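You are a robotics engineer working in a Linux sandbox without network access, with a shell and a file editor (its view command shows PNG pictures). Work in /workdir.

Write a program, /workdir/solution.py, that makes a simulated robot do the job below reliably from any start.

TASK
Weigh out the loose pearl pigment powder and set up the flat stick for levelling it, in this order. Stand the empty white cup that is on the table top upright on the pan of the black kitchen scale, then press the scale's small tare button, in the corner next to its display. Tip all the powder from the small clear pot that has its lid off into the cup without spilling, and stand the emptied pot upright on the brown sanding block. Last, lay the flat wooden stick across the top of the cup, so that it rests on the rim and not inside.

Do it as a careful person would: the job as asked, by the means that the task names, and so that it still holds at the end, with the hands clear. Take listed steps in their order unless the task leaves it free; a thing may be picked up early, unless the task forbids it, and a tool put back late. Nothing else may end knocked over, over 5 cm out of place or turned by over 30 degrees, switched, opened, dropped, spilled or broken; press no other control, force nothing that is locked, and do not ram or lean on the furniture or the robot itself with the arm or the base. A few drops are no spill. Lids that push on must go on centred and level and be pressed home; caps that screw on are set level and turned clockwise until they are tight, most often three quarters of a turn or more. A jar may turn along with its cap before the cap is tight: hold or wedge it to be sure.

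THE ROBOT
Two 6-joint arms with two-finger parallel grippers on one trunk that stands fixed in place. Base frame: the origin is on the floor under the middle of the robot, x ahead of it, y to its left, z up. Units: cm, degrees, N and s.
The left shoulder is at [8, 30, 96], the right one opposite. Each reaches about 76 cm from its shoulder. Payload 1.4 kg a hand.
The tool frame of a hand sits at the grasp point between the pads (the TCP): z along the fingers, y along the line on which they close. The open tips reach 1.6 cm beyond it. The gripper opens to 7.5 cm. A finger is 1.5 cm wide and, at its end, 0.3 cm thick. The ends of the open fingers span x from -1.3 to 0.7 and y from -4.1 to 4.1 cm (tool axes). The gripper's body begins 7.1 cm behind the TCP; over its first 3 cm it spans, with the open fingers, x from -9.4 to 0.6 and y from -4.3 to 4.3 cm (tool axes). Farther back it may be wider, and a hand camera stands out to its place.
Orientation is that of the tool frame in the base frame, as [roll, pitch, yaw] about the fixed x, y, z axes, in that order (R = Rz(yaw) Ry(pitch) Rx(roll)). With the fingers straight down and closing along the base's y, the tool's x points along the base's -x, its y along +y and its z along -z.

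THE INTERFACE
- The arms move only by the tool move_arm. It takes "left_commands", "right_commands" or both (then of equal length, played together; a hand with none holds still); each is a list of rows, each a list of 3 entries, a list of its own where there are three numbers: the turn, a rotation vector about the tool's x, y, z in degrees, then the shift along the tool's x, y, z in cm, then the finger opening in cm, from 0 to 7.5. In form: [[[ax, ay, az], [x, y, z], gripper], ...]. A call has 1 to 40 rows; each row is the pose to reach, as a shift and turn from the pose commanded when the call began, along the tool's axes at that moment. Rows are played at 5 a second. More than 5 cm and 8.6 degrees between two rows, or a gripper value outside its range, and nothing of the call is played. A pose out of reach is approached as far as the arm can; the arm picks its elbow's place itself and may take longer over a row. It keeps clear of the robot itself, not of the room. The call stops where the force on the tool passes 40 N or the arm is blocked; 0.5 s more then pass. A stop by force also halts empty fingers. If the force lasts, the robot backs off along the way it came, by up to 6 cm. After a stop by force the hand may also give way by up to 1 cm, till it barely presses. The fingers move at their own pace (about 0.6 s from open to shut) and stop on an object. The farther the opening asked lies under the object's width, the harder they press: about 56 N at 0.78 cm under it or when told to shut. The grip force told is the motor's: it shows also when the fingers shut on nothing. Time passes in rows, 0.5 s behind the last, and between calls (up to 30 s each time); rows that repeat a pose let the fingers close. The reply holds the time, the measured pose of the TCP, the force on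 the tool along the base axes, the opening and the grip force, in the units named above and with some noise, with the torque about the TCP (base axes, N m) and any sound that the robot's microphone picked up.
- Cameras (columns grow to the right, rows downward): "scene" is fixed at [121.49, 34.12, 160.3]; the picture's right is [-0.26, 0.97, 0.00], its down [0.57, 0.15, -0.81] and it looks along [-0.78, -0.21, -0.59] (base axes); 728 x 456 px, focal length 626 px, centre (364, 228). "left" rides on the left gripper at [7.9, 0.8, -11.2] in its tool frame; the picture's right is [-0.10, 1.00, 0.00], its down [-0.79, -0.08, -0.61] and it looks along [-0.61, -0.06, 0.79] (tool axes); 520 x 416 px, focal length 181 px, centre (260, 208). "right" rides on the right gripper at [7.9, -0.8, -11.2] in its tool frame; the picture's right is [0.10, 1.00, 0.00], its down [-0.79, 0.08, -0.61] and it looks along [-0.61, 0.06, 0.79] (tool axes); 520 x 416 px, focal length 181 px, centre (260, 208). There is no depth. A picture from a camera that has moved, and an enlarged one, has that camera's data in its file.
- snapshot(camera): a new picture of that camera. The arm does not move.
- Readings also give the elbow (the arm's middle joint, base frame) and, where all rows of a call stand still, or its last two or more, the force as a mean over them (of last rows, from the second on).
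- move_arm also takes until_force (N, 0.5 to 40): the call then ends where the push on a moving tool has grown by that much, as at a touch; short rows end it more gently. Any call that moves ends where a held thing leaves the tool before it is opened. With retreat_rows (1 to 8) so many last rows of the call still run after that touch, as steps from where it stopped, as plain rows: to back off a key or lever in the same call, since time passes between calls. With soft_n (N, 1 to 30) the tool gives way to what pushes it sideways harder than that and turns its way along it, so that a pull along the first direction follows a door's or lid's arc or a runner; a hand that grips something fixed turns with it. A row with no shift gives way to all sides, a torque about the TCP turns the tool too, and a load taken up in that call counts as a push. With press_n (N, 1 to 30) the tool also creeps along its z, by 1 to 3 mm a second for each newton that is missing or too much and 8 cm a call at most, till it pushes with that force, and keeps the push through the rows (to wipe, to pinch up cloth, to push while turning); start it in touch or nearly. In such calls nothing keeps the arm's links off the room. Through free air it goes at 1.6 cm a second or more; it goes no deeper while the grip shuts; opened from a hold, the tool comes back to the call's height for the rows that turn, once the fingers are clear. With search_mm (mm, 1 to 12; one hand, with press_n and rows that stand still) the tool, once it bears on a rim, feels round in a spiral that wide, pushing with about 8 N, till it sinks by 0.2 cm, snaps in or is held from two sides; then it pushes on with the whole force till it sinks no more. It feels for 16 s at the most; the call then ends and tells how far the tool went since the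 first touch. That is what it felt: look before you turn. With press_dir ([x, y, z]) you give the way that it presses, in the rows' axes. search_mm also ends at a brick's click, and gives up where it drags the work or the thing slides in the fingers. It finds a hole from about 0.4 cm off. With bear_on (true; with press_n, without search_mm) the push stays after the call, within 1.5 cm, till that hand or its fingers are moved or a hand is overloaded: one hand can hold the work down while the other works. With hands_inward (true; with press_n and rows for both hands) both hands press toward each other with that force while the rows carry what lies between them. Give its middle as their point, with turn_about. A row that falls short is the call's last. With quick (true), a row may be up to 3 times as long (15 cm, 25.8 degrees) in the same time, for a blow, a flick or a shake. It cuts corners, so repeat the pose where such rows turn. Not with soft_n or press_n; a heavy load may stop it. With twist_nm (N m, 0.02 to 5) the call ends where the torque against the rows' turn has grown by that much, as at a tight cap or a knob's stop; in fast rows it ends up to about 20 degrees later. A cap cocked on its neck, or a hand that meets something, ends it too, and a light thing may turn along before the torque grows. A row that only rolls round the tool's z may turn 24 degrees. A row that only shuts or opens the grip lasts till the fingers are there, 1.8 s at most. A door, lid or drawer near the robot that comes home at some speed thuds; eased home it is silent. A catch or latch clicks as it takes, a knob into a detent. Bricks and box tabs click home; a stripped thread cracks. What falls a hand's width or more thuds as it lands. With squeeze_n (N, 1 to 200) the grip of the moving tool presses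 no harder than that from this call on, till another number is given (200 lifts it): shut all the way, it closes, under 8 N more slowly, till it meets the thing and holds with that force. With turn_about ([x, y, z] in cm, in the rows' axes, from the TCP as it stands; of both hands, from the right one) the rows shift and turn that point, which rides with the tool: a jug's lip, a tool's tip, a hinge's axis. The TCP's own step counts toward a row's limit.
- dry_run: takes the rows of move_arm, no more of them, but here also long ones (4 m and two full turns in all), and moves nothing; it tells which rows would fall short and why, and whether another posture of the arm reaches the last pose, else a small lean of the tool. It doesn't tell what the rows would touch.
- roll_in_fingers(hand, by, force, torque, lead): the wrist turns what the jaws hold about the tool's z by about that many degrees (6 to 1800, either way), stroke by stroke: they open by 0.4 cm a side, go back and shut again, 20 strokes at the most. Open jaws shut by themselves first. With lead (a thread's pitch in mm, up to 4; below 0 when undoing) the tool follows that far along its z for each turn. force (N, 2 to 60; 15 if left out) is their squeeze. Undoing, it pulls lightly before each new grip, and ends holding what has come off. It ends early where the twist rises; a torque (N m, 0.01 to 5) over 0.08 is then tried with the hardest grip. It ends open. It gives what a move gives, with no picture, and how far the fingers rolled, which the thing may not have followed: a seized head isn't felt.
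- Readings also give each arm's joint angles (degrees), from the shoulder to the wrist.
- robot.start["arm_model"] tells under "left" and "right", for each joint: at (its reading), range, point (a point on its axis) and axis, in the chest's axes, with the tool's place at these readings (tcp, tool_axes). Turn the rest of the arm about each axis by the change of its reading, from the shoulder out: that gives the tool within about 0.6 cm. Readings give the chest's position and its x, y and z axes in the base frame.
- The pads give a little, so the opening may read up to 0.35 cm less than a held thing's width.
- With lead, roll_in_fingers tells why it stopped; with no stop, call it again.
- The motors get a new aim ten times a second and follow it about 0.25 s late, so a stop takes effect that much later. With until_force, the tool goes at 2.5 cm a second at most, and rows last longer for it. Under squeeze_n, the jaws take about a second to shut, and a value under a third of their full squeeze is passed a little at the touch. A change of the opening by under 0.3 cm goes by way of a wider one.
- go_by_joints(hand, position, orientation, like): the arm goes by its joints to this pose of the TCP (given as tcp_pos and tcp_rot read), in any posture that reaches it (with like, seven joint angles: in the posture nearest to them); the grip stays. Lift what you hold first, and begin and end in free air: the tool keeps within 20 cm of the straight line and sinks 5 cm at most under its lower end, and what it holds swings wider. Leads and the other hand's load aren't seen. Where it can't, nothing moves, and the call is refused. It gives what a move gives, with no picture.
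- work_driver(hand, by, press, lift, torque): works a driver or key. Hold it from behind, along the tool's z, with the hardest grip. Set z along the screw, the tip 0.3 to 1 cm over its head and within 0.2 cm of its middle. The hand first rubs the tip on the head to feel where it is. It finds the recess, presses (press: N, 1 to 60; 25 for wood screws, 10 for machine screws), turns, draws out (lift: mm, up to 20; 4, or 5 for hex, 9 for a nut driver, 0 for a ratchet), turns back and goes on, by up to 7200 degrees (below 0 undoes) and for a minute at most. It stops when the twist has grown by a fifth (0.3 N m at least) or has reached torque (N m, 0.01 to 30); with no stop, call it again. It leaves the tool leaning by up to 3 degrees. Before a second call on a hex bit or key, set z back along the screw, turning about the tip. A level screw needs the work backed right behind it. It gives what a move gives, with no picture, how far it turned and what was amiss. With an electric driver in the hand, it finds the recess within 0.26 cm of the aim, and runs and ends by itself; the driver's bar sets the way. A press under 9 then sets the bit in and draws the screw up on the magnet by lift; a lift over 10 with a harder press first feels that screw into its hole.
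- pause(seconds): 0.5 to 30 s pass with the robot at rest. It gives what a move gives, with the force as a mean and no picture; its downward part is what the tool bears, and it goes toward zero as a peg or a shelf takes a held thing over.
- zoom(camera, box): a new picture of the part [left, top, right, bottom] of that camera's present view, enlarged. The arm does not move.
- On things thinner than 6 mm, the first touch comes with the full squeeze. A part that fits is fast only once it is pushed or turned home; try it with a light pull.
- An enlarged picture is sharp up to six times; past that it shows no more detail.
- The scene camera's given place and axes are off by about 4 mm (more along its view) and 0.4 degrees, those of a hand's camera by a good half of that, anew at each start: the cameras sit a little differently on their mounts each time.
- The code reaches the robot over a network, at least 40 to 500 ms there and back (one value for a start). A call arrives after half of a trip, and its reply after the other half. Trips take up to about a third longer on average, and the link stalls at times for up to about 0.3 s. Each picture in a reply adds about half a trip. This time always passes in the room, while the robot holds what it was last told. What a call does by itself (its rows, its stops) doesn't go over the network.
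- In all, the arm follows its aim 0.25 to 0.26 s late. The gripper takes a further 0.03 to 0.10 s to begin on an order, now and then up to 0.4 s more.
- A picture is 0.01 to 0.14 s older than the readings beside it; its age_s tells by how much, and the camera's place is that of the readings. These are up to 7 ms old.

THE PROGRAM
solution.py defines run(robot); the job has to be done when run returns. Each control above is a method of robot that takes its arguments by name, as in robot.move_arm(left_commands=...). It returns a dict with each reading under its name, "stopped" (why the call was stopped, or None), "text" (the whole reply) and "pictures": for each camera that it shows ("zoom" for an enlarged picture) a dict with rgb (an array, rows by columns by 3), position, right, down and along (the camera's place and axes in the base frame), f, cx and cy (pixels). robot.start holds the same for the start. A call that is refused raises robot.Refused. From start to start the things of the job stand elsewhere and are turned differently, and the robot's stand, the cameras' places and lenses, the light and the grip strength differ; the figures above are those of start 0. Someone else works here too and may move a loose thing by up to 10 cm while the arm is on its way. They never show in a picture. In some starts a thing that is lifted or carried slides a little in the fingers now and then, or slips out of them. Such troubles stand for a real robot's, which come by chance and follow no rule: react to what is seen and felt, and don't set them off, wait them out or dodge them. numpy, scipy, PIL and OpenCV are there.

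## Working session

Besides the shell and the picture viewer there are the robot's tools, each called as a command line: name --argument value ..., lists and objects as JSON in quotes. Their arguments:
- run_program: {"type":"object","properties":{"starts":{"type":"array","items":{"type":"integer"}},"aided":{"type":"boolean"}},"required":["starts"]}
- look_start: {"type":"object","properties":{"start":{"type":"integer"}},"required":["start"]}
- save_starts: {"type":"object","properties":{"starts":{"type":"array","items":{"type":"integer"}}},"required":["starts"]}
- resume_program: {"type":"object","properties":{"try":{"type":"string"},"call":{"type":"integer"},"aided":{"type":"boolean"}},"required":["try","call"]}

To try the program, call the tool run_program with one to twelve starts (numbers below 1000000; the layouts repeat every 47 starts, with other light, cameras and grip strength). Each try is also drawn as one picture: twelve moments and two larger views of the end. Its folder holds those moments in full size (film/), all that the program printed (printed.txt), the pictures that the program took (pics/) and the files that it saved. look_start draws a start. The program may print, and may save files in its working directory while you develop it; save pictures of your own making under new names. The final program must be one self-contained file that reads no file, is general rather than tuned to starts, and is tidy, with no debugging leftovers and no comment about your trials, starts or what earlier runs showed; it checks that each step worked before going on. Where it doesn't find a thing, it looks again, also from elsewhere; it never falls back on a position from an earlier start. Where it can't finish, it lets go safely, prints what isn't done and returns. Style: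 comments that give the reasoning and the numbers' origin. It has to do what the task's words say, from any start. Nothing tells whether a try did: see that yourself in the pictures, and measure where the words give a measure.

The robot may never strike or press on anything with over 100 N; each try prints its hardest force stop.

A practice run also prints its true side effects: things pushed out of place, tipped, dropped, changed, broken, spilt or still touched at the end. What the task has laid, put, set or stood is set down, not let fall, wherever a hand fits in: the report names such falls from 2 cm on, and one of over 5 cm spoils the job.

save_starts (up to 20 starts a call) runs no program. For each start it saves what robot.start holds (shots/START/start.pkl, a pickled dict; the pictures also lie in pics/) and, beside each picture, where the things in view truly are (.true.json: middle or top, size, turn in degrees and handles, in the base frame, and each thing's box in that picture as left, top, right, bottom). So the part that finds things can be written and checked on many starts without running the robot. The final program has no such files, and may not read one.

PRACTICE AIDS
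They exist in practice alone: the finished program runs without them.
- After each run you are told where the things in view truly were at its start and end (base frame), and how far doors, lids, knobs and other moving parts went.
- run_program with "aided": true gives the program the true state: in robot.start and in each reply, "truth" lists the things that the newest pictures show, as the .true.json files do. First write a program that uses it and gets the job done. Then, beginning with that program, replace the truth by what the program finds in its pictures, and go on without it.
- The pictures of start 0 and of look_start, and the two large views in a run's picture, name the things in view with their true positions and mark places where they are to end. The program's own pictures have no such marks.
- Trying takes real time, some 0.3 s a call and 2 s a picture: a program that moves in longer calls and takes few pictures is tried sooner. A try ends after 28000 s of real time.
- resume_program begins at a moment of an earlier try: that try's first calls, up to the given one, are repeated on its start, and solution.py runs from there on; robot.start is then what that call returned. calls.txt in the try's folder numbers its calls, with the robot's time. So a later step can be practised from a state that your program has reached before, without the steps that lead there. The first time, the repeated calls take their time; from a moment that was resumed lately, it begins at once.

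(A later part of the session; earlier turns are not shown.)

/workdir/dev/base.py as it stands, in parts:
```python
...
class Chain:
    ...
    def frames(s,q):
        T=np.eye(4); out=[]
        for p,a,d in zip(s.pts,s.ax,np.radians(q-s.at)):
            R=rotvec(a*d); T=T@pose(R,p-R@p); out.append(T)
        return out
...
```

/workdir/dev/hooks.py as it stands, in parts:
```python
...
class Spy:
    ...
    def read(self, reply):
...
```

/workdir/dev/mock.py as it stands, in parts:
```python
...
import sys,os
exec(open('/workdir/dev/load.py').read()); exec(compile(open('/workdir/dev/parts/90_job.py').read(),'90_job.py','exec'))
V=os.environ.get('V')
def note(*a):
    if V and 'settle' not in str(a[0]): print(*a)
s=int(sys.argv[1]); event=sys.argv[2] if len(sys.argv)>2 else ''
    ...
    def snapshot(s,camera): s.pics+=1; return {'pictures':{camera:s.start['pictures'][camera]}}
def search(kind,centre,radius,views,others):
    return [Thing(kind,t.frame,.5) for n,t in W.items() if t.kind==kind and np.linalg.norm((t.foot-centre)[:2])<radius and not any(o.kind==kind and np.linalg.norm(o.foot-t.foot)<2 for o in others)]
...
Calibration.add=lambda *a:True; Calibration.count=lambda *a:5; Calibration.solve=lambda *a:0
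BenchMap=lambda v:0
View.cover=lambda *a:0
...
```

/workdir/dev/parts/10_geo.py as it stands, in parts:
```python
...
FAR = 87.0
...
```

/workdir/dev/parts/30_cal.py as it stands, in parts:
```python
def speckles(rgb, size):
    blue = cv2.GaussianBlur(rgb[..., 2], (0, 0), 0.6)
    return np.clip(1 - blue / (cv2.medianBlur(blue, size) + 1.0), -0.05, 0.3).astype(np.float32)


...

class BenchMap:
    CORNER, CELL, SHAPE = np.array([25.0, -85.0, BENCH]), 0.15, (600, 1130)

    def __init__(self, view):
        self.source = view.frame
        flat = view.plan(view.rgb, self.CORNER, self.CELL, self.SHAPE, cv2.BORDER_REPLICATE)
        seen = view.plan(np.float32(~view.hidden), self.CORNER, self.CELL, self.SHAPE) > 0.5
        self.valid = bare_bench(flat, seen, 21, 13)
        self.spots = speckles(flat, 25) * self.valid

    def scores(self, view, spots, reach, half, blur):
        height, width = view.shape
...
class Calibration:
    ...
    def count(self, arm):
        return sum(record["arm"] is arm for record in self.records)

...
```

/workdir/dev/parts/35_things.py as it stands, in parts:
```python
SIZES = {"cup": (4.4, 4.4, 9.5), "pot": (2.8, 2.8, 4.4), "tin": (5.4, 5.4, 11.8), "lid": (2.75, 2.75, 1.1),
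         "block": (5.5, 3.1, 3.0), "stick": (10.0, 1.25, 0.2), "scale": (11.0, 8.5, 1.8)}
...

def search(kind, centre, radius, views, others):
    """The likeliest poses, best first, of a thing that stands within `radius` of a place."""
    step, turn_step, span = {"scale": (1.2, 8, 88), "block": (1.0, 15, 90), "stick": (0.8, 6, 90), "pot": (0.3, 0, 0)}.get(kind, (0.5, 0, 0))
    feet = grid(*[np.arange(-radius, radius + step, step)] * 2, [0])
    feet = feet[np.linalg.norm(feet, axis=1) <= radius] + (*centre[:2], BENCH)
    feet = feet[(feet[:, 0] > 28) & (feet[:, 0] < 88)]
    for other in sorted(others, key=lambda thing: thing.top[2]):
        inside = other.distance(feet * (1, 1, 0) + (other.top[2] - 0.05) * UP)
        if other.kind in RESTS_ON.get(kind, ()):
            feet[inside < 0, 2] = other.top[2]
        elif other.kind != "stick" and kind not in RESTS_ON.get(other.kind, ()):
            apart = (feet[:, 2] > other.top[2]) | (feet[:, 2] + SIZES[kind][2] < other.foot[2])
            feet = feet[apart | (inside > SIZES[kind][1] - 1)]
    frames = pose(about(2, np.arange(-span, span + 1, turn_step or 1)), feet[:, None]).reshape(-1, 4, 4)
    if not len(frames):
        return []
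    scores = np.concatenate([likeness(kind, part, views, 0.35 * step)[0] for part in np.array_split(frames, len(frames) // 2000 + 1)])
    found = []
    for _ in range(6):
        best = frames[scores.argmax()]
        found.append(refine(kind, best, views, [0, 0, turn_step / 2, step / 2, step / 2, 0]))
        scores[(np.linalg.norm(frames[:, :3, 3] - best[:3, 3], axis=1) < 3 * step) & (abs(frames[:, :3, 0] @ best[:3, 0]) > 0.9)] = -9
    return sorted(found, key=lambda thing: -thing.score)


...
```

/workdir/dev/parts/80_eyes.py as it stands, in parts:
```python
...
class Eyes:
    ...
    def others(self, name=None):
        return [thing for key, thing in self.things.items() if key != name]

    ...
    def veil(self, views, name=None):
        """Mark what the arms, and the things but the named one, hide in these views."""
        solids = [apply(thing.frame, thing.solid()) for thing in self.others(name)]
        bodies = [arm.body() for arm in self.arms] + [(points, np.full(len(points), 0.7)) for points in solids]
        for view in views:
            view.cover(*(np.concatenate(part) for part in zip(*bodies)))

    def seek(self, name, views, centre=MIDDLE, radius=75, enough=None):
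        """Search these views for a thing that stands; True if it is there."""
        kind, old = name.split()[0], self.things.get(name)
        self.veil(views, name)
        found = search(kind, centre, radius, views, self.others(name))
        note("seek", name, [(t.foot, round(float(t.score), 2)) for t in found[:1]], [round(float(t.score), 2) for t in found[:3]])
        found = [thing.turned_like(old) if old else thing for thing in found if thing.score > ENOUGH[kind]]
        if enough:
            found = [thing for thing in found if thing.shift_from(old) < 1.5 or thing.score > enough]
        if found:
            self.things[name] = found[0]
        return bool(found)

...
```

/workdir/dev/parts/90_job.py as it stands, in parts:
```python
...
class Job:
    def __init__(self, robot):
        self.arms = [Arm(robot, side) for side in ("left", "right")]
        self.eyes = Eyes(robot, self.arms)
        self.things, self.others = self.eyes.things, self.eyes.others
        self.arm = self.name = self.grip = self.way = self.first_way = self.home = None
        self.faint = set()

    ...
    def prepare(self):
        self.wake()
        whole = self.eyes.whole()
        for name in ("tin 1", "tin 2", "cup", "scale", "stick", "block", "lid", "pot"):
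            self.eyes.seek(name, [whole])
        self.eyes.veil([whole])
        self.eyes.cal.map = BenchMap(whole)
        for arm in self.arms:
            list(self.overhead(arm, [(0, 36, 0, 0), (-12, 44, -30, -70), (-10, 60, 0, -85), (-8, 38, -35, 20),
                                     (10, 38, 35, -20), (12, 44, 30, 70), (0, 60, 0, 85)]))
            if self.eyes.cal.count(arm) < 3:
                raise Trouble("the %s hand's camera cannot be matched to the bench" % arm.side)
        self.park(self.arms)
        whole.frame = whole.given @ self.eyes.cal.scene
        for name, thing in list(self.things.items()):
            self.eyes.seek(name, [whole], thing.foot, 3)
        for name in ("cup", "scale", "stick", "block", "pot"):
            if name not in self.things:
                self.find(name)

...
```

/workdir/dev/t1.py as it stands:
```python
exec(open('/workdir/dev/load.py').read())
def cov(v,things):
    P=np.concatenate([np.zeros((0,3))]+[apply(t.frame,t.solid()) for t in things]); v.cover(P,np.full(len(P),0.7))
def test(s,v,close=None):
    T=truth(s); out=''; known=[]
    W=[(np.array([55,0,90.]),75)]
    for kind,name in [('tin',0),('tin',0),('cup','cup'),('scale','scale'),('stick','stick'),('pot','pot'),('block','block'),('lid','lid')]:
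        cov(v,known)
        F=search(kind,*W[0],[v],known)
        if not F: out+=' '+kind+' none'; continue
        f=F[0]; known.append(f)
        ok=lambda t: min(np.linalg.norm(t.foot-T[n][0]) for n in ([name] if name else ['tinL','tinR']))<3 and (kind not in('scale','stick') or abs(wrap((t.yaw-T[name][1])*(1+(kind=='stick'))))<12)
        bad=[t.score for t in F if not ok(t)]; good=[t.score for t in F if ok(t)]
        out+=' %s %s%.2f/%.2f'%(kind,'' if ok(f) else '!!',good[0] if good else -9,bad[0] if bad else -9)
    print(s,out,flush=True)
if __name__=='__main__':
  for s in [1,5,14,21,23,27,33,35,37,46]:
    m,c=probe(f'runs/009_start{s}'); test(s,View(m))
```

```bash
cd /workdir; python3 - <<'EOF'
def sub(p,a,b,n=1):
    p='/workdir/dev/'+p; s=open(p).read(); assert s.count(a)>=1,(p,a); open(p,'w').write(s.replace(a,b))
sub('parts/35_things.py','def search(kind, centre, radius, views, others):','def search(kind, centre, radius, views, others, front):')
sub('parts/35_things.py','"stick": (0.8, 6, 90)','"stick": (0.7, 4, 90)')
sub('parts/35_things.py','(feet[:, 0] > 28) & (feet[:, 0] < 88)','(feet[:, 0] > front) & (feet[:, 0] < FAR)')
sub('parts/35_things.py','''        scores[(np.linalg.norm(frames[:, :3, 3] - best[:3, 3], axis=1) < 3 * step) & (abs(frames[:, :3, 0] @ best[:3, 0]) > 0.9)] = -9
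''','''        apart = (frames[:, :3, 3] - best[:3, 3]) @ best[:3, :3] / (SIZES[kind][0] / SIZES[kind][1], 1, 1)
        scores[(np.linalg.norm(apart, axis=1) < 3 * step) & (abs(frames[:, :3, 0] @ best[:3, 0]) > 0.9)] = -9
''')
sub('parts/30_cal.py','''        self.spots = speckles(flat, 25) * self.valid
''','''        self.spots = speckles(flat, 25) * self.valid
        self.front = self.CORNER[0] + self.CELL * np.argmax(self.valid.mean(1) > 0.15) - 1.5
''')
sub('parts/80_eyes.py','views, self.others(name))\n        note("seek"','views, self.others(name), self.cal.map.front)\n        note("seek"')
sub('parts/90_job.py','''        for name in ("tin 1", "tin 2", "cup", "scale", "stick", "block", "lid", "pot"):
            self.eyes.seek(name, [whole])
        self.eyes.veil([whole])
        self.eyes.cal.map = BenchMap(whole)
''','''        self.eyes.chart(whole)
        for name in ("tin 1", "tin 2", "cup", "scale", "stick", "block", "lid", "pot"):
            self.eyes.seek(name, [whole])
        self.eyes.chart(whole)
''')
sub('parts/80_eyes.py','''    def seek(self''','''    def chart(self, view):
        self.veil([view])
        self.cal.map = BenchMap(view)

    def seek(self''')
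sub('t1.py','[v],known)','[v],known,front)')
sub('t1.py',"    W=[(np","    front=BenchMap(v).front; out='front %.1f'%(front-T['scale'][0][0])\n    W=[(np")
sub('mock.py','def search(kind,centre,radius,views,others)','def search(kind,centre,radius,views,others,front)')
sub('mock.py','BenchMap=lambda v:0','class BenchMap:\n    front=30\n    def __init__(s,v): pass')
sub('t1.py','[1,5,14,21,23,27,33,35,37,46]:','[1,5,14,21,23,27,33,35,37,46][int(sys.argv[1])::2]:')
EOF
time (python3 dev/t1.py 0 > /tmp/a & python3 dev/t1.py 1; wait; cat /tmp/a); bash dev/build.sh; python3 dev/mock.py 1 | tail -1
```

```text
5 front -15.4 tin 0.42/0.11 tin 0.31/0.11 cup 0.45/0.13 scale 0.38/0.15 stick 0.52/0.31 pot 0.24/0.06 block 0.34/0.22 lid 0.52/0.03
21 front -16.6 tin 0.42/0.08 tin 0.42/0.08 cup 0.37/0.13 scale 0.47/0.09 stick 0.41/0.23 pot 0.40/0.35 block 0.35/0.05 lid 0.54/0.07
27 front -16.2 tin 0.46/0.05 tin 0.38/0.05 cup 0.39/0.17 scale 0.34/0.21 stick 0.50/0.26 pot 0.17/-0.00 block 0.45/0.03 lid 0.55/0.05
35 front -16.6 tin 0.49/0.08 tin 0.24/0.08 cup 0.47/0.17 scale 0.27/0.08 stick 0.50/0.14 pot 0.42/0.10 block 0.39/0.14 lid 0.48/0.07
46 front -16.1 tin 0.44/0.09 tin 0.36/0.09 cup 0.35/0.18 scale 0.29/0.07 stick 0.50/0.29 pot 0.33/0.13 block 0.40/0.14 lid 0.47/0.10
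1 front -15.4 tin 0.43/0.04 tin 0.36/0.04 cup 0.46/0.19 scale 0.45/-0.01 stick 0.54/0.21 pot 0.37/0.25 block 0.49/0.07 lid 0.54/0.09
14 front -17.5 tin 0.46/0.04 tin 0.42/0.04 cup 0.48/0.19 scale 0.54/-0.01 stick 0.49/0.21 pot 0.34/0.11 block 0.37/0.19 lid 0.48/0.10
23 front -16.9 tin 0.35/0.09 tin 0.31/0.09 cup 0.37/0.13 scale 0.46/0.04 stick 0.36/0.19 pot 0.36/0.21 block 0.42/0.03 lid 0.54/0.06
33 front -16.1 tin 0.47/0.23 tin 0.46/0.23 cup 0.45/0.14 scale 0.55/-0.03 stick 0.59/0.27 pot 0.40/-0.00 block 0.52/0.08 lid 0.48/0.17
37 front -17.8 tin 0.42/0.09 tin 0.41/0.13 cup 0.62/-9.00 scale 0.41/-0.06 stick 0.36/0.10 pot 0.27/0.10 block 0.44/0.11 lid 0.53/0.05
1  t 312 calls 117 pics 69 least 0.3 True True True
real	1m19.482s
user	2m31.673s
sys	0m1.992s
```

run_program --starts '[14,33,3,9,10,12,19,22,24,41,46,8]' --aided true

```text
start 14: the program ran to its end; ended at 362 s after 155 calls; force stops 0; side effects: pearl pot tipped; pearl pot was dropped, not set down; picture: runs/017_start14/film.png
truly, at the start (base frame, cm): mixing cup middle [68.0, 18.0, 94.7], turned 170.0 degrees; kitchen scale pan top [52.8, 1.1, 91.8], turned -90.0 degrees; kitchen scale tare button middle [42.4, -4.4, 91.9], slid to -0.0 (shut 0.0, open 0.2); pearl pigment pot middle [56.1, -14.5, 104.0], turned 88.0 degrees; sanding block middle [40.7, -25.5, 91.5], turned 14.0 degrees; stir stick middle [48.0, 26.1, 101.9], turned -105.0 degrees; gloss paint tin middle [48.0, 26.1, 95.9], turned -90.0 degrees; lid middle [42.0, -15.9, 90.5], turned -90.0 degrees; clamp drawer middle [56.5, 50.2, 76.5], slid to 0.0 (shut 0.0, open 38.0); gloss paint tin middle [55.0, -15.9, 95.9], turned -90.0 degrees; mixing drawer middle [56.5, -61.8, 76.5], slid to 0.0 (shut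 0.0, open 38.0); glove drawer middle [56.4, -10.5, 76.5], slid to 0.0 (shut 0.0, open 38.0); kitchen scale middle [51.0, 1.1, 90.9], turned -90.0 degrees
truly, at the end (base frame, cm): mixing cup middle [52.2, 1.1, 96.5], turned 173.0 degrees; kitchen scale tare button middle [42.4, -4.4, 91.9], slid to -0.0 (shut 0.0, open 0.2); pearl pigment pot middle [44.4, -22.9, 95.6], turned 140.0 degrees; sanding block middle [40.7, -25.5, 91.5], turned 14.0 degrees; stir stick middle [48.0, 26.1, 101.9], turned -105.0 degrees; gloss paint tin middle [55.0, -15.9, 95.9], turned -90.0 degrees; lid middle [42.0, -15.9, 90.5], turned -90.0 degrees; kitchen scale middle [51.0, 1.1, 90.9], turned -90.0 degrees; glove drawer middle [56.4, -10.5, 76.5], slid to 0.0 (shut 0.0, open 38.0)
truly, parts that move: kitchen scale tare button slides from 0 (shut) to 2 (open) mm: -0 at the start, -0 to 2 on the way, -0 at the end; clamp drawer slides from 0 (shut) to 380 (open) mm: 0 at the start, 0 to 0 on the way, 0 at the end; mixing drawer slides from 0 (shut) to 380 (open) mm: 0 at the start, 0 to 0 on the way, 0 at the end; glove drawer slides from 0 (shut) to 380 (open) mm: 0 at the start, 0 to 0 on the way, 0 at the end
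on.py", line 1252, in attempt
    self.recover()
    ~~~~~~~~~~~~^^
  File "solution.py", line 1237, in recover
    self.find(name)
    ~~~~~~~~~^^^^^^
  File "solution.py", line 1113, in find
    raise Trouble("the %s is nowhere to be seen" % name)
<run_path>.Trouble: the pot is nowhere to be seen

start 33: the program ran to its end; ended at 412 s after 191 calls; force stops 0; side effects: none; picture: runs/017_start33/film.png
truly, at the start (base frame, cm): mixing cup middle [69.7, 48.6, 94.7], turned -79.0 degrees; kitchen scale pan top [47.8, 34.7, 91.8], turned -90.0 degrees; kitchen scale tare button middle [37.4, 29.2, 91.9], slid to -0.0 (shut 0.0, open 0.2); pearl pigment pot middle [48.4, 17.8, 104.0], turned -120.0 degrees; sanding block middle [47.6, -2.8, 91.5], turned -66.0 degrees; stir stick middle [43.0, 59.7, 101.9], turned -105.0 degrees; gloss paint tin middle [43.0, 59.7, 95.9], turned -90.0 degrees; kitchen scale middle [46.0, 34.7, 90.9], turned -90.0 degrees
truly, at the end (base frame, cm): mixing cup middle [47.4, 34.9, 96.5], turned -85.0 degrees; kitchen scale pan top [47.8, 34.7, 91.8], turned -90.0 degrees; kitchen scale tare button middle [37.4, 29.2, 91.9], slid to -0.0 (shut 0.0, open 0.2); pearl pigment pot middle [47.9, -4.3, 95.2], turned -63.0 degrees; sanding block middle [47.6, -2.8, 91.5], turned -66.0 degrees; stir stick middle [47.0, 34.8, 101.4], turned -105.0 degrees; gloss paint tin middle [43.0, 59.7, 95.9], turned -90.0 degrees
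truly, parts that move: kitchen scale tare button slides from 0 (shut) to 2 (open) mm: -0 at the start, -0 to 2 on the way, -0 at the end; glove drawer slides from 0 (shut) to 380 (open) mm: 0 at the start, 0 to 0 on the way, 0 at the end; mixing drawer slides from 0 (shut) to 380 (open) mm: 0 at the start, 0 to 0 on the way, 0 at the end; heat gun fan turns from 0 (shut) to 360 (open) degrees: 0 at the start, 0 to 0 on the way, 0 at the end

start 3: the program ran to its end; ended at 174 s after 71 calls; force stops 0; side effects: none; picture: runs/017_start3/film.png
truly, at the start (base frame, cm): mixing cup middle [66.0, 25.6, 94.7], turned -90.0 degrees; kitchen scale pan top [57.8, 9.6, 91.8], turned -90.0 degrees; kitchen scale tare button middle [47.4, 4.1, 91.9], slid to -0.0 (shut 0.0, open 0.2); pearl pigment pot middle [61.6, -8.9, 104.0], turned 94.0 degrees; sanding block middle [64.3, -29.6, 91.5], turned 176.0 degrees; stir stick middle [53.0, 34.6, 101.9], turned -105.0 degrees; gloss paint tin middle [53.0, 34.6, 95.9], turned -90.0 degrees; lid middle [47.0, -7.4, 90.5], turned -90.0 degrees; kitchen scale middle [56.0, 9.6, 90.9], turned -90.0 degrees; gloss paint tin middle [60.0, -7.4, 95.9], turned -90.0 degrees; glove drawer middle [61.4, -5.5, 76.5], slid to 0.0 (shut 0.0, open 38.0); clamp drawer middle [61.5, 55.2, 76.5], slid to 0.0 (shut 0.0, open 38.0); mixing drawer middle [61.5, -56.8, 76.5], slid to 0.0 (shut 0.0, open 38.0)
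truly, at the end (base frame, cm): mixing cup middle [57.5, 9.5, 96.5], turned -94.0 degrees; kitchen scale pan top [57.8, 9.6, 91.8], turned -90.0 degrees; kitchen scale tare button middle [47.4, 4.1, 91.9], slid to -0.0 (shut 0.0, open 0.2); pearl pigment pot middle [61.6, -8.9, 104.0], turned 94.0 degrees; sanding block middle [64.3, -29.6, 91.5], turned 176.0 degrees; stir stick middle [53.0, 34.6, 101.9], turned -105.0 degrees; kitchen scale middle [56.0, 9.6, 90.9], turned -90.0 degrees; lid middle [47.0, -7.4, 90.5], turned -90.0 degrees; gloss paint tin middle [60.0, -7.4, 95.9], turned -90.0 degrees; glove drawer middle [61.4, -5.5, 76.5], slid to 0.0 (shut 0.0, open 38.0); gloss paint tin middle [53.0, 34.6, 95.9], turned -90.0 degrees
truly, parts that move: kitchen scale tare button slides from 0 (shut) to 2 (open) mm: -0 at the start, -0 to 0.8 on the way, -0 at the end; glove drawer slides from 0 (shut) to 380 (open) mm: 0 at the start, 0 to 0 on the way, 0 at the end; clamp drawer slides from 0 (shut) to 380 (open) mm: 0 at the start, 0 to 0 on the way, 0 at the end; mixing drawer slides from 0 (shut) to 380 (open) mm: 0 at the start, 0 to 0 on the way, 0 at the end
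  File "solution.py", line 870, in plan_take
    return cheapest(plans, "no arm can both take the %s and bring it where it is to go" % thing.kind)
  File "solution.py", line 876, in cheapest
    raise Trouble(complaint)
<run_path>.Trouble: no arm can both take the pot and bring it where it is to go

start 9: the program ran to its end; ended at 441 s after 195 calls; force stops 0; side effects: none; picture: runs/017_start9/film.png
truly, at the start (base frame, cm): mixing cup middle [68.4, 7.3, 94.7], turned -54.0 degrees; kitchen scale pan top [47.8, -5.3, 91.8], turned -90.0 degrees; kitchen scale tare button middle [37.4, -10.8, 91.9], slid to -0.0 (shut 0.0, open 0.2); pearl pigment pot middle [49.3, -23.2, 104.0], turned -154.0 degrees; sanding block middle [37.3, -45.3, 91.5], turned 111.0 degrees; stir stick middle [43.0, 19.7, 101.9], turned -105.0 degrees; gloss paint tin middle [43.0, 19.7, 95.9], turned -90.0 degrees; lid middle [37.0, -22.3, 90.5], turned -90.0 degrees; gloss paint tin middle [50.0, -22.3, 95.9], turned -90.0 degrees; mixing drawer middle [51.5, -56.8, 76.5], slid to 0.0 (shut 0.0, open 38.0); kitchen scale middle [46.0, -5.3, 90.9], turned -90.0 degrees; clamp drawer middle [51.5, 55.2, 76.5], slid to 0.0 (shut 0.0, open 38.0)
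truly, at the end (base frame, cm): mixing cup middle [48.0, -5.4, 96.5], turned -49.0 degrees; kitchen scale pan top [47.8, -5.3, 91.8], turned -90.0 degrees; kitchen scale tare button middle [37.4, -10.8, 91.9], slid to -0.0 (shut 0.0, open 0.2); pearl pigment pot middle [37.7, -45.4, 95.2], turned 145.0 degrees; sanding block middle [37.3, -45.3, 91.5], turned 111.0 degrees; stir stick middle [48.2, -5.5, 101.4], turned -105.0 degrees; lid middle [37.0, -22.3, 90.5], turned -90.0 degrees
truly, parts that move: kitchen scale tare button slides from 0 (shut) to 2 (open) mm: -0 at the start, -0 to 2 on the way, -0 at the end; mixing drawer slides from 0 (shut) to 380 (open) mm: 0 at the start, 0 to 0 on the way, 0 at the end; clamp drawer slides from 0 (shut) to 380 (open) mm: 0 at the start, 0 to 0 on the way, 0 at the end; glove drawer slides from 0 (shut) to 380 (open) mm: 0 at the start, 0 to 0 on the way, 0 at the end; tape tail turns from -8 (shut) to 120 (open) degrees: 0 at the start, 0 to 0 on the way, 0 at the end

start 10: the program did not end by itself; ended at 9 s after 6 calls; force stops 0; side effects: none; picture: runs/017_start10/film.png
truly, at the start (base frame, cm): mixing cup middle [70.7, 18.0, 94.7], turned -97.0 degrees; kitchen scale pan top [57.8, 0.5, 91.8], turned -90.0 degrees; kitchen scale tare button middle [47.4, -5.0, 91.9], slid to -0.0 (shut 0.0, open 0.2); pearl pigment pot middle [59.6, -17.5, 104.0], turned 178.0 degrees; sanding block middle [51.4, -27.2, 91.5], turned -2.0 degrees; stir stick middle [53.0, 25.5, 101.9], turned -105.0 degrees; lid middle [47.0, -16.5, 90.5], turned -90.0 degrees; gloss paint tin middle [53.0, 25.5, 95.9], turned -90.0 degrees; gloss paint tin middle [60.0, -16.5, 95.9], turned -90.0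 degrees; mixing drawer middle [61.5, -46.8, 76.5], slid to 0.0 (shut 0.0, open 38.0); kitchen scale middle [56.0, 0.5, 90.9], turned -90.0 degrees; glove drawer middle [61.4, 4.5, 76.5], slid to 0.0 (shut 0.0, open 38.0)
truly, at the end (base frame, cm): mixing cup middle [70.7, 18.0, 94.7], turned -97.0 degrees; kitchen scale pan top [57.8, 0.5, 91.8], turned -90.0 degrees; kitchen scale tare button middle [47.4, -5.0, 91.9], slid to -0.0 (shut 0.0, open 0.2); pearl pigment pot middle [59.6, -17.5, 104.0], turned 178.0 degrees; sanding block middle [51.4, -27.2, 91.5], turned -2.0 degrees; stir stick middle [53.0, 25.5, 101.9], turned -105.0 degrees
truly, parts that move: kitchen scale tare button slides from 0 (shut) to 2 (open) mm: -0 at the start, -0 to -0 on the way, -0 at the end; mixing drawer slides from 0 (shut) to 380 (open) mm: 0 at the start, 0 to 0 on the way, 0 at the end; glove drawer slides from 0 (shut) to 380 (open) mm: 0 at the start, 0 to 0 on the way, 0 at the end

start 12: the program ran to its end; ended at 385 s after 168 calls; force stops 0; side effects: none; picture: runs/017_start12/film.png
truly, at the start (base frame, cm): mixing cup middle [61.0, 34.0, 94.7], turned -90.0 degrees; kitchen scale pan top [52.8, 18.0, 91.8], turned -90.0 degrees; kitchen scale tare button middle [42.4, 12.5, 91.9], slid to -0.0 (shut 0.0, open 0.2); pearl pigment pot middle [54.0, 2.1, 104.0], turned 55.0 degrees; sanding block middle [52.5, -15.0, 91.5], turned 118.0 degrees; stir stick middle [48.0, 43.0, 101.9], turned -105.0 degrees; gloss paint tin middle [48.0, 43.0, 95.9], turned -90.0 degrees; kitchen scale middle [51.0, 18.0, 90.9], turned -90.0 degrees; lid middle [42.0, 1.0, 90.5], turned -90.0 degrees; glove drawer middle [56.4, -5.5, 76.5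], slid to 0.0 (shut 0.0, open 38.0); clamp drawer middle [56.5, 55.2, 76.5], slid to 0.0 (shut 0.0, open 38.0); gloss paint tin middle [55.0, 1.0, 95.9], turned -90.0 degrees; mixing drawer middle [56.5, -56.8, 76.5], slid to 0.0 (shut 0.0, open 38.0)
truly, at the end (base frame, cm): mixing cup middle [52.5, 17.8, 96.5], turned -85.0 degrees; kitchen scale pan top [52.8, 18.0, 91.8], turned -90.0 degrees; kitchen scale tare button middle [42.4, 12.5, 91.9], slid to -0.0 (shut 0.0, open 0.2); pearl pigment pot middle [52.7, -15.4, 95.2], turned 19.0 degrees; sanding block middle [52.5, -15.0, 91.5], turned 118.0 degrees; stir stick middle [52.8, 17.3, 101.4], turned -104.0 degrees; gloss paint tin middle [48.0, 43.0, 95.9], turned -90.0 degrees
truly, parts that move: kitchen scale tare button slides from 0 (shut) to 2 (open) mm: -0 at the start, -0 to 2 on the way, -0 at the end; glove drawer slides from 0 (shut) to 380 (open) mm: 0 at the start, 0 to 0 on the way, 0 at the end; clamp drawer slides from 0 (shut) to 380 (open) mm: 0 at the start, 0 to 0 on the way, 0 at the end; mixing drawer slides from 0 (shut) to 380 (open) mm: 0 at the start, 0 to 0 on the way, 0 at the end; cam clamp lever turns from 0 (shut) to 90 (open) degrees: 0 at the start, 0 to 0 on the way, 0 at the end

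start 19: the program ran to its end; ended at 491 s after 214 calls; force stops 0; side effects: none; picture: runs/017_start19/film.png
truly, at the start (base frame, cm): mixing cup middle [66.0, 28.7, 94.7], turned -90.0 degrees; kitchen scale pan top [57.8, 12.7, 91.8], turned -90.0 degrees; kitchen scale tare button middle [47.4, 7.2, 91.9], slid to -0.0 (shut 0.0, open 0.2); pearl pigment pot middle [59.3, -2.0, 104.0], turned 82.0 degrees; sanding block middle [46.2, -18.0, 91.5], turned -46.0 degrees; stir stick middle [53.0, 37.7, 101.9], turned -105.0 degrees; gloss paint tin middle [53.0, 37.7, 95.9], turned -90.0 degrees; lid middle [47.0, -4.3, 90.5], turned -90.0 degrees; kitchen scale middle [56.0, 12.7, 90.9], turned -90.0 degrees; gloss paint tin middle [60.0, -4.3, 95.9], turned -90.0 degrees; glove drawer middle [61.4, -5.5, 76.5], slid to 0.0 (shut 0.0, open 38.0); clamp drawer middle [61.5, 55.2, 76.5], slid to 0.0 (shut 0.0, open 38.0); mixing drawer middle [61.5, -56.8, 76.5], slid to 0.0 (shut 0.0, open 38.0)
truly, at the end (base frame, cm): mixing cup middle [57.8, 12.6, 96.5], turned -93.0 degrees; kitchen scale pan top [57.8, 12.7, 91.8], turned -90.0 degrees; kitchen scale tare button middle [47.4, 7.2, 91.9], slid to -0.0 (shut 0.0, open 0.2); pearl pigment pot middle [46.2, -18.2, 95.2], turned 57.0 degrees; sanding block middle [46.2, -18.0, 91.5], turned -46.0 degrees; stir stick middle [58.0, 12.0, 101.4], turned -105.0 degrees
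truly, parts that move: kitchen scale tare button slides from 0 (shut) to 2 (open) mm: -0 at the start, -0 to 1.1 on the way, -0 at the end; glove drawer slides from 0 (shut) to 380 (open) mm: 0 at the start, 0 to 0 on the way, 0 at the end; clamp drawer slides from 0 (shut) to 380 (open) mm: 0 at the start, 0 to 0 on the way, 0 at the end; mixing drawer slides from 0 (shut) to 380 (open) mm: 0 at the start, 0 to 0 on the way, 0 at the end; cam clamp lever turns from 0 (shut) to 90 (open) degrees: 0 at the start, 0 to 0 on the way, 0 at the end

start 22: the program ran to its end; ended at 543 s after 228 calls; force stops 0; side effects: none; picture: runs/017_start22/film.png
truly, at the start (base frame, cm): mixing cup middle [68.4, 11.8, 94.7], turned -69.0 degrees; kitchen scale pan top [57.8, -6.9, 91.8], turned -90.0 degrees; kitchen scale tare button middle [47.4, -12.4, 91.9], slid to -0.0 (shut 0.0, open 0.2); pearl pigment pot middle [61.2, -25.7, 104.0], turned -177.0 degrees; sanding block middle [57.8, -47.4, 91.5], turned 169.0 degrees; stir stick middle [53.0, 18.1, 101.9], turned -105.0 degrees; lid middle [47.0, -23.9, 90.5], turned -90.0 degrees; gloss paint tin middle [53.0, 18.1, 95.9], turned -90.0 degrees; gloss paint tin middle [60.0, -23.9, 95.9], turned -90.0 degrees; kitchen scale middle [56.0, -6.9, 90.9], turned -90.0 degrees; mixing drawer middle [61.5, -51.8, 76.5], slid to 0.0 (shut 0.0, open 38.0); glove drawer middle [61.4, -0.5, 76.5], slid to 0.0 (shut 0.0, open 38.0); clamp drawer middle [61.5, 60.2, 76.5], slid to 0.0 (shut 0.0, open 38.0)
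truly, at the end (base frame, cm): mixing cup middle [57.5, -7.0, 96.5], turned -83.0 degrees; kitchen scale pan top [57.8, -6.9, 91.8], turned -90.0 degrees; kitchen scale tare button middle [47.4, -12.4, 91.9], slid to -0.0 (shut 0.0, open 0.2); pearl pigment pot middle [57.4, -47.6, 95.2], turned -127.0 degrees; sanding block middle [57.8, -47.4, 91.5], turned 169.0 degrees; stir stick middle [57.2, -7.6, 101.4], turned -105.0 degrees
truly, parts that move: kitchen scale tare button slides from 0 (shut) to 2 (open) mm: -0 at the start, -0 to 2 on the way, -0 at the end; mixing drawer slides from 0 (shut) to 380 (open) mm: 0 at the start, 0 to 0 on the way, 0 at the end; glove drawer slides from 0 (shut) to 380 (open) mm: 0 at the start, 0 to 0 on the way, 0 at the end; clamp drawer slides from 0 (shut) to 380 (open) mm: 0 at the start, 0 to 0 on the way, 0 at the end; cam clamp lever turns from 0 (shut) to 90 (open) degrees: 0 at the start, 0 to 0 on the way, 0 at the end; heat gun fan turns from 0 (shut) to 360 (open) degrees: 0 at the start, 0 to 0 on the way, 0 at the end

start 24: the program ran to its end; ended at 227 s after 85 calls; force stops 0; side effects: pearl pot is still touched; picture: runs/017_start24/film.png
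truly, at the start (base frame, cm): mixing cup middle [69.9, -2.0, 94.7], turned -24.0 degrees; kitchen scale pan top [52.8, -6.6, 91.8], turned -90.0 degrees; kitchen scale tare button middle [42.4, -12.1, 91.9], slid to -0.0 (shut 0.0, open 0.2); pearl pigment pot middle [55.4, -22.9, 104.0], turned 116.0 degrees; sanding block middle [45.3, -47.0, 91.5], turned -85.0 degrees; stir stick middle [48.0, 18.4, 101.9], turned -105.0 degrees; lid middle [42.0, -23.6, 90.5], turned -90.0 degrees; gloss paint tin middle [48.0, 18.4, 95.9], turned -90.0 degrees; gloss paint tin middle [55.0, -23.6, 95.9], turned -90.0 degrees; kitchen scale middle [51.0, -6.6, 90.9], turned -90.0 degrees; mixing drawer middle [56.5, -51.8, 76.5], slid to 0.0 (shut 0.0, open 38.0); glove drawer middle [56.4, -0.5, 76.5], slid to 0.0 (shut 0.0, open 38.0); clamp drawer middle [56.5, 60.2, 76.5], slid to 0.0 (shut 0.0, open 38.0)
truly, at the end (base frame, cm): mixing cup middle [52.7, -6.8, 96.5], turned -23.0 degrees; kitchen scale tare button middle [42.4, -12.1, 91.9], slid to -0.0 (shut 0.0, open 0.2); pearl pigment pot middle [55.2, -23.4, 105.8], turned 116.0 degrees; sanding block middle [45.3, -47.0, 91.5], turned -85.0 degrees; stir stick middle [48.0, 18.4, 101.9], turned -105.0 degrees; gloss paint tin middle [55.0, -23.6, 95.9], turned -90.0 degrees; lid middle [42.0, -23.6, 90.5], turned -90.0 degrees; kitchen scale middle [51.0, -6.6, 90.9], turned -90.0 degrees; gloss paint tin middle [48.0, 18.4, 95.9], turned -90.0 degrees
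truly, parts that move: kitchen scale tare button slides from 0 (shut) to 2 (open) mm: -0 at the start, -0 to 2 on the way, -0 at the end; mixing drawer slides from 0 (shut) to 380 (open) mm: 0 at the start, 0 to 0 on the way, 0 at the end; glove drawer slides from 0 (shut) to 380 (open) mm: 0 at the start, 0 to 0 on the way, 0 at the end; clamp drawer slides from 0 (shut) to 380 (open) mm: 0 at the start, 0 to 0 on the way, 0 at the end
f.attempt(self.tip, "the pot could not be emptied")
    ~~~~~~~~~~~~^^^^^^^^^^^^^^^^^^^^^^^^^^^^^^^^^^^^^^^^^^
  File "solution.py", line 1248, in attempt
    self.put(lambda: self.home)
    ~~~~~~~~^^^^^^^^^^^^^^^^^^^
  File "solution.py", line 1206, in put
    raise Hindered()
<run_path>.Hindered

start 41: the program ran to its end; ended at 247 s after 96 calls; force stops 0; side effects: pearl pot is still touched; picture: runs/017_start41/film.png
truly, at the start (base frame, cm): mixing cup middle [74.8, 4.6, 94.7], turned -25.0 degrees; kitchen scale pan top [57.8, -4.4, 91.8], turned -90.0 degrees; kitchen scale tare button middle [47.4, -9.9, 91.9], slid to -0.0 (shut 0.0, open 0.2); pearl pigment pot middle [61.1, -21.7, 104.0], turned 8.0 degrees; sanding block middle [49.3, -39.2, 91.5], turned 94.0 degrees; stir stick middle [53.0, 20.6, 101.9], turned -105.0 degrees; lid middle [47.0, -21.4, 90.5], turned -90.0 degrees; gloss paint tin middle [53.0, 20.6, 95.9], turned -90.0 degrees; gloss paint tin middle [60.0, -21.4, 95.9], turned -90.0 degrees; glove drawer middle [61.4, -15.5, 76.5], slid to 0.0 (shut 0.0, open 38.0); kitchen scale middle [56.0, -4.4, 90.9], turned -90.0 degrees; clamp drawer middle [61.5, 45.2, 76.5], slid to 0.0 (shut 0.0, open 38.0)
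truly, at the end (base frame, cm): mixing cup middle [57.6, -4.3, 96.5], turned -29.0 degrees; kitchen scale pan top [57.8, -4.4, 91.8], turned -90.0 degrees; kitchen scale tare button middle [47.4, -9.9, 91.9], slid to -0.0 (shut 0.0, open 0.2); pearl pigment pot middle [58.9, -6.9, 105.1], turned 37.0 degrees; sanding block middle [49.3, -39.2, 91.5], turned 94.0 degrees; stir stick middle [53.0, 20.6, 101.9], turned -105.0 degrees; kitchen scale middle [56.0, -4.4, 90.9], turned -90.0 degrees; gloss paint tin middle [60.0, -21.4, 95.9], turned -90.0 degrees; lid middle [47.0, -21.4, 90.5], turned -90.0 degrees; gloss paint tin middle [53.0, 20.6, 95.9], turned -90.0 degrees; short tape strip middle [97.4, 12.3, 108.3], turned 12.0 degrees
truly, parts that move: kitchen scale tare button slides from 0 (shut) to 2 (open) mm: -0 at the start, -0 to 2 on the way, -0 at the end; glove drawer slides from 0 (shut) to 380 (open) mm: 0 at the start, 0 to 0 on the way, 0 at the end; clamp drawer slides from 0 (shut) to 380 (open) mm: 0 at the start, 0 to 0 on the way, 0 at the end
f.attempt(self.tip, "the pot could not be emptied")
    ~~~~~~~~~~~~^^^^^^^^^^^^^^^^^^^^^^^^^^^^^^^^^^^^^^^^^^
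  File "solution.py", line 1248, in attempt
    self.put(lambda: self.home)
    ~~~~~~~~^^^^^^^^^^^^^^^^^^^
  File "solution.py", line 1206, in put
    raise Hindered()
<run_path>.Hindered

start 46: the program ran to its end; ended at 530 s after 211 calls; force stops 0; side effects: none; picture: runs/017_start46/film.png
truly, at the start (base frame, cm): mixing cup middle [72.8, -0.3, 94.7], turned -131.0 degrees; kitchen scale pan top [52.8, -12.5, 91.8], turned -90.0 degrees; kitchen scale tare button middle [42.4, -18.0, 91.9], slid to -0.0 (shut 0.0, open 0.2); pearl pigment pot middle [53.8, -28.4, 104.0], turned 116.0 degrees; sanding block middle [43.8, -50.6, 91.5], turned -50.0 degrees; stir stick middle [48.0, 12.5, 101.9], turned -105.0 degrees; lid middle [42.0, -29.5, 90.5], turned -90.0 degrees; gloss paint tin middle [55.0, -29.5, 95.9], turned -90.0 degrees; gloss paint tin middle [48.0, 12.5, 95.9], turned -90.0 degrees; kitchen scale middle [51.0, -12.5, 90.9], turned -90.0 degrees; glove drawer middle [56.4, -5.5, 76.5], slid to 0.0 (shut 0.0, open 38.0); clamp drawer middle [56.5, 55.2, 76.5], slid to 0.0 (shut 0.0, open 38.0); mixing drawer middle [56.5, -56.8, 76.5], slid to 0.0 (shut 0.0, open 38.0)
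truly, at the end (base frame, cm): mixing cup middle [52.8, -12.3, 96.5], turned -135.0 degrees; kitchen scale pan top [52.8, -12.5, 91.8], turned -90.0 degrees; kitchen scale tare button middle [42.4, -18.0, 91.9], slid to -0.0 (shut 0.0, open 0.2); pearl pigment pot middle [43.5, -49.9, 95.2], turned 95.0 degrees; sanding block middle [43.8, -50.6, 91.5], turned -50.0 degrees; stir stick middle [52.6, -12.6, 101.4], turned -106.0 degrees
truly, parts that move: kitchen scale tare button slides from 0 (shut) to 2 (open) mm: -0 at the start, -0 to 2 on the way, -0 at the end; glove drawer slides from 0 (shut) to 380 (open) mm: 0 at the start, 0 to 0 on the way, 0 at the end; clamp drawer slides from 0 (shut) to 380 (open) mm: 0 at the start, 0 to 0 on the way, 0 at the end; mixing drawer slides from 0 (shut) to 380 (open) mm: 0 at the start, 0 to 0 on the way, 0 at the end; heat gun fan turns from 0 (shut) to 360 (open) degrees: 0 at the start, 0 to 0 on the way, 0 at the end

start 8: the program ran to its end; ended at 363 s after 161 calls; force stops 0; side effects: none; picture: runs/017_start8/film.png
truly, at the start (base frame, cm): mixing cup middle [66.0, 39.0, 94.7], turned -90.0 degrees; kitchen scale tare button middle [47.4, 17.5, 91.9], slid to -0.0 (shut 0.0, open 0.2); pearl pigment pot middle [59.4, 7.1, 104.0], turned 136.0 degrees; sanding block middle [67.4, -11.0, 91.5], turned -64.0 degrees; stir stick middle [53.0, 48.0, 101.9], turned -105.0 degrees; kitchen scale middle [56.0, 23.0, 90.9], turned -90.0 degrees; lid middle [47.0, 6.0, 90.5], turned -90.0 degrees; gloss paint tin middle [53.0, 48.0, 95.9], turned -90.0 degrees; gloss paint tin middle [60.0, 6.0, 95.9], turned -90.0 degrees; mixing drawer middle [61.5, -51.8, 76.5], slid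 to 0.0 (shut 0.0, open 38.0); glove drawer middle [61.4, -0.5, 76.5], slid to 0.0 (shut 0.0, open 38.0); clamp drawer middle [61.5, 60.2, 76.5], slid to 0.0 (shut 0.0, open 38.0)
truly, at the end (base frame, cm): mixing cup middle [57.5, 22.8, 96.5], turned -93.0 degrees; kitchen scale pan top [57.8, 23.0, 91.8], turned -90.0 degrees; kitchen scale tare button middle [47.4, 17.5, 91.9], slid to -0.0 (shut 0.0, open 0.2); pearl pigment pot middle [67.5, -11.6, 95.2], turned 154.0 degrees; sanding block middle [67.4, -11.0, 91.5], turned -64.0 degrees; stir stick middle [57.6, 22.0, 101.4], turned -105.0 degrees; gloss paint tin middle [53.0, 48.0, 95.9], turned -90.0 degrees
truly, parts that move: kitchen scale tare button slides from 0 (shut) to 2 (open) mm: -0 at the start, -0 to 2 on the way, -0 at the end; mixing drawer slides from 0 (shut) to 380 (open) mm: 0 at the start, 0 to 0 on the way, 0 at the end; glove drawer slides from 0 (shut) to 380 (open) mm: 0 at the start, 0 to 0 on the way, 0 at the end; clamp drawer slides from 0 (shut) to 380 (open) mm: 0 at the start, 0 to 0 on the way, 0 at the end
```

```bash
cd /workdir; f(){ grep -v "settle\|^route\|^no match\|^cal" runs/017_start$1/log.txt | cut -c1-170; }; echo == 10; cat runs/017_start10/printed.txt | tail -5; f 10 | tail -4; echo == 3; f 3 | grep -B3 -A3 "seek pot\|pressed" | head -24; echo == 24; f 24 | grep -A14 pressed;  echo == 41; f 41 | grep -A22 pressed
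```

```text
== 10
seek cup [(array([70.57, 18.09, 90.  ]), 0.43)] [0.43, 0.26, 0.16]
     #3 call 6 t=7 err [-0.13  0.09  0.05]
seek scale [(array([56.07,  0.59, 90.  ]), 0.41)] [0.41, -0.03, -0.03]
     #4 call 6 t=7 err [0.07 0.09 0.  ]
== 3
     #6 call 6 t=7 err [-0.55  1.05  0.  ]
seek lid [(array([46.76, -6.84, 90.  ]), 0.52)] [0.52, 0.27, 0.22]
     #7 call 6 t=7 err [-0.24  0.56  0.05]
seek pot [(array([ 64.63, -19.54,  90.  ]), 0.42)] [0.42, 0.37, 0.28]
     #8 call 6 t=7 err [  3.03 -10.64 -11.8 ]
seek tin 1 [(array([60.01, -8.17, 90.  ]), 0.44)] [0.44, 0.43, 0.25]
     #9 call 38 t=113 err 
--
     #14 call 38 t=113 err [-0.43 -0.78  0.  ]
seek lid [(array([46.95, -8.02, 90.  ]), 0.52)] [0.52, 0.52, 0.23]
     #15 call 38 t=113 err [-0.05 -0.62  0.05]
seek pot [(array([ 64.88, -21.29,  90.  ]), 0.41)] [0.41, 0.29, 0.18]
     #16 call 38 t=113 err [  3.28 -12.39 -11.8 ]
plan 19.70911862137063 left of 26
seek cup [(array([66.53, 24.8 , 90.  ]), 0.37)] [0.37, 0.23, 0.19]
--
seek scale [(array([56.28,  8.84, 90.  ]), 0.45)] [0.45, 0.06, -0.05]
     #23 call 64 t=163 err [ 0.28 -0.76  0.  ]
   heard: click
pressed [ 0.   -0.09  0.25] True
Traceback (most recent call last):
  File "solution.py", line 1431, in run
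    _run(Spy(robot))
== 24
pressed [-0.04  0.02  0.23] True
plan -90.75646147687796 right of 5
seek pot [(array([ 56.65, -22.04, 101.8 ]), 0.09)] [0.09, -0.13, -0.14]
     #24 call 76 t=214 err [1.25 0.86 0.  ]
seek pot [(array([ 56.37, -22.41, 101.8 ]), 0.28)] [0.28, 0.26, 0.06]
     #25 call 80 t=219 err [0.97 0.49 0.  ]
    TRUTH pot [ 55.4 -23.2 104. ] [101.8, 106.2] 116.0 0
gap 5.14
    TRUTH pot [ 55.2 -23.4 105.8] [103.6, 108.0] 116.0 0
in hand pot [ 57.62 -22.39 105.76] [ 1.46 -0.04  2.15] [ 3.09 -2.64  0.06] 0.39
     #26 call 85 t=226 err [2.35 0.88 2.16] expected err [0.97 0.83 0.03]
left behind -0.45996814125892355
HINDERED ()
Traceback (most recent call last):
  File "solution.py", line 1244, in attempt
== 41
pressed [-0.05 -0.01 -0.  ] True
plan -89.2777009898236 right of 4
seek pot [(array([ 60.23, -22.65, 101.8 ]), 0.28)] [0.28, 0.05, -0.0]
     #24 call 79 t=208 err [-0.87 -0.95  0.  ]
seek pot [(array([ 60.2 , -22.63, 101.8 ]), 0.27)] [0.27, 0.05, -0.04]
     #25 call 83 t=212 err [-0.9  -0.93  0.  ]
    TRUTH pot [ 61.1 -21.9 104. ] [101.8, 106.2] 8.0 0
gap 5.29
    TRUTH pot [ 61.  -21.9 105.4] [103.2, 107.6] 8.0 1
in hand pot [ 60.08 -22.93 103.18] [-0.03 -0.19 -0.14] [-1.27  0.32 -0.  ] 0.25
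     #26 call 87 t=218 err [-0.9  -0.97 -0.02] expected err [-0.9  -0.83  0.12]
left behind 0.06172780369529926
    TRUTH pot [ 58.9  -7.3 107.6] [105.3, 109.9] 36.0 2
in hand pot [ 58.    -7.9  105.23] [-0.12  0.05 -0.12] [-0.35  3.12  0.  ] 0.48
     #27 call 90 t=223 err [-0.79 -0.52 -0.18] expected err [-0.75 -0.57 -0.06]
seek cup [(array([57.26, -4.43, 91.8 ]), 0.27)] [0.27, 0.26, 0.25]
     #28 call 90 t=223 err [-0.34 -0.13  0.05]
    TRUTH pot [ 58.4  -4.2 106.6] [102.5, 110.7] -25.0 143
    TRUTH pot [ 58.2  -3.9 108.3] [104.7, 111.9] -34.0 157
    TRUTH pot [ 58.2  -4.  107.4] [103.8, 111.0] -34.0 156
in hand pot [ 56.85  -4.71 109.07] [-0.61 -0.18  1.22] [-4.55 27.08  1.84] 0.45
     #29 call 95 t=239 err [-0.67 -0.76 -0.43] expected err [-0.98 -0.86  0.57]
tipped 160 [-0.03 -0.03 -0.23] True
```

```bash
cd /workdir; for s in 14 33 9 12 19 22 46 8; do echo == $s $(grep END runs/017_start$s/log.txt); grep "LOST\|HINDERED\|tipped\|display\|stopped\|pressed\|heard" runs/017_start$s/log.txt | cut -c1-130 | tr '\n' ';'; echo; done; f(){ grep -v "settle\|^route\|^no match\|^cal" runs/017_start$1/log.txt | cut -c1-170; }; f 14 | grep -A60 pressed | grep -v "#" | head -44
```

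```text
== 14 END cpu 55.275717002
   heard: click;pressed [-0.18 -0.01  0.08] True;HINDERED ();tipped 160 [ 0.03 -0.01  0.04] True;display 1.1646676;stopped stopped in row 18 (right hand): the held thing left the tool; the commanded pose is now the measured one;LOST pot stopped in row 18 (right hand): the held thing left the tool; the commanded pose is now the measured one 1.97;
== 33 END cpu 67.117675762
   heard: click;pressed [ 0.11 -0.05 -0.12] True;tipped 170 [0.18 0.08 0.2 ] True;display None;
== 9 END cpu 64.83348735
   heard: click;pressed [ 0.12 -0.    0.03] True;stopped stopped in row 8 (right hand): the held thing left the tool; the commanded pose is now the measured one;LOST pot stopped in row 8 (right hand): the held thing left the tool; the commanded pose is now the measured one 2.23;HINDERED ();tipped 170 [-0.18 -0.26 -0.06] True;display None;
== 12 END cpu 56.514291598
   heard: click;pressed [ 0.03 -0.09 -0.06] True;tipped 170 [ 0.26 -0.01 -0.41] True;display None;
== 19 END cpu 65.099436338
   heard: click;pressed [-0.11 -0.03  0.08] True;HINDERED ('cup',);tipped 170 [-0.03 -0.11 -0.14] True;display None;
== 22 END cpu 64.130779623
   heard: click;pressed [0.04 0.03 0.34] True;HINDERED ();tipped 160 [-0.01  0.06 -0.01] True;display None;HINDERED ('cup',);
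== 46 END cpu 63.081352707
   heard: click;pressed [-0.05  0.14  0.26] True;HINDERED ();HINDERED ();tipped 170 [-0.3  -0.34  0.44] True;display None;
== 8 END cpu 51.927977103
   heard: click;pressed [-0.04  0.05 -0.25] True;tipped 170 [ 0.01  0.02 -0.43] True;display None;
pressed [-0.18 -0.01  0.08] True
plan -88.99029847690524 right of 5
seek pot [(array([ 56.34, -14.09, 101.8 ]), 0.18)] [0.18, -0.06, -0.09]
seek pot [(array([ 56.21, -14.12, 101.8 ]), 0.21)] [0.21, 0.11, 0.03]
gap 5.25
    TRUTH pot [ 56.2 -14.6 105.7] [103.5, 108.0] 88.0 1
in hand pot [ 56.07 -14.41 102.33] [-0.21 -0.19 -1.24] [-0.69  5.43  0.03] 0.31
left behind 0.15863099967398359
HINDERED ()
    TRUTH pot [ 55.9 -14.5 108.6] [106.1, 111.1] 78.0 5
in hand pot [ 55.71 -13.9  105.7 ] [-0.26  0.1   0.57] [0.46 2.37 0.  ] 0.35
    TRUTH pot [ 56.1 -14.6 106.3] [103.6, 108.9] 78.0 8
    TRUTH pot [ 56.4 -14.7 104.9] [102.3, 107.6] 78.0 8
    TRUTH pot [ 56.7 -14.7 104. ] [101.8, 106.2] 78.0 0
plan -89.12550009906597 right of 5
seek pot [(array([ 56.84, -14.25, 101.8 ]), 0.3)] [0.3, 0.08, -0.0]
seek pot [(array([ 56.86, -14.29, 101.8 ]), 0.28)] [0.28, 0.21, 0.19]
gap 5.22
    TRUTH pot [ 56.7 -14.7 105.6] [103.3, 107.8] 78.0 1
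in hand pot [ 56.79 -14.32 103.38] [-0.04 -0.01 -0.05] [ 1.85  0.88 -0.  ] 0.27
left behind 0.05926455612534248
    TRUTH pot [ 53.6  -1.6 107.8] [105.5, 110.2] 115.0 2
in hand pot [ 53.65  -0.94 105.36] [ 0.15  0.17 -0.3 ] [ 4.74 -2.9  -0.  ] 0.32
seek cup [(array([52.06,  1.52, 91.8 ]), 0.41)] [0.41, 0.4, 0.1]
    TRUTH pot [ 52.4   0.2 107.3] [103.7, 111.0] -104.0 153
    TRUTH pot [ 52.3   0.4 107.5] [104.5, 110.5] -107.0 166
    TRUTH pot [ 52.3   0.4 107.3] [104.4, 110.3] -107.0 167
in hand pot [ 51.82   0.41 109.86] [-0.08  0.18  0.43] [ 0.19  3.3  -0.  ] 0.39
tipped 160 [ 0.03 -0.01  0.04] True
    TRUTH pot [ 53.2  -1.5 105.2] [102.6, 107.8] 115.0 8
    TRUTH pot [ 56.7 -14.7 107.5] [104.9, 110.2] 36.0 7
in hand pot [ 55.88 -13.47 105.39] [-1.2   0.11 -0.08] [ 4.56 31.96 -4.32] 0.37
    TRUTH pot [ 57.  -14.8 105.9] [103.6, 108.1] 34.0 1
    TRUTH pot [ 56.8 -14.9 104.1] [101.9, 106.4] 33.0 1
seek pot [(array([ 56.94, -14.41, 101.8 ]), 0.2)] [0.2, 0.09, 0.06]
display 1.1646676
plan 5.39098103243778 right of 13
seek pot [(array([ 56.93, -14.61, 101.8 ]), 0.29)] [0.29, -0.2, -0.2]
seek pot [(array([ 56.83, -14.51, 101.8 ]), 0.16)] [0.16, 0.07, 0.05]
gap 5.19
in hand pot [ 56.93 -14.6  101.87] [ 0.04 -0.11 -2.28] [ 0.12 -0.03 -0.  ] 0.22
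left behind -0.0884768834457968
    TRUTH pot [ 44.4 -22.9  95.6] [92.1, 99.0] 140.0 93
stopped stopped in row 18 (right hand): the held thing left the tool; the commanded pose is now the measured one
```

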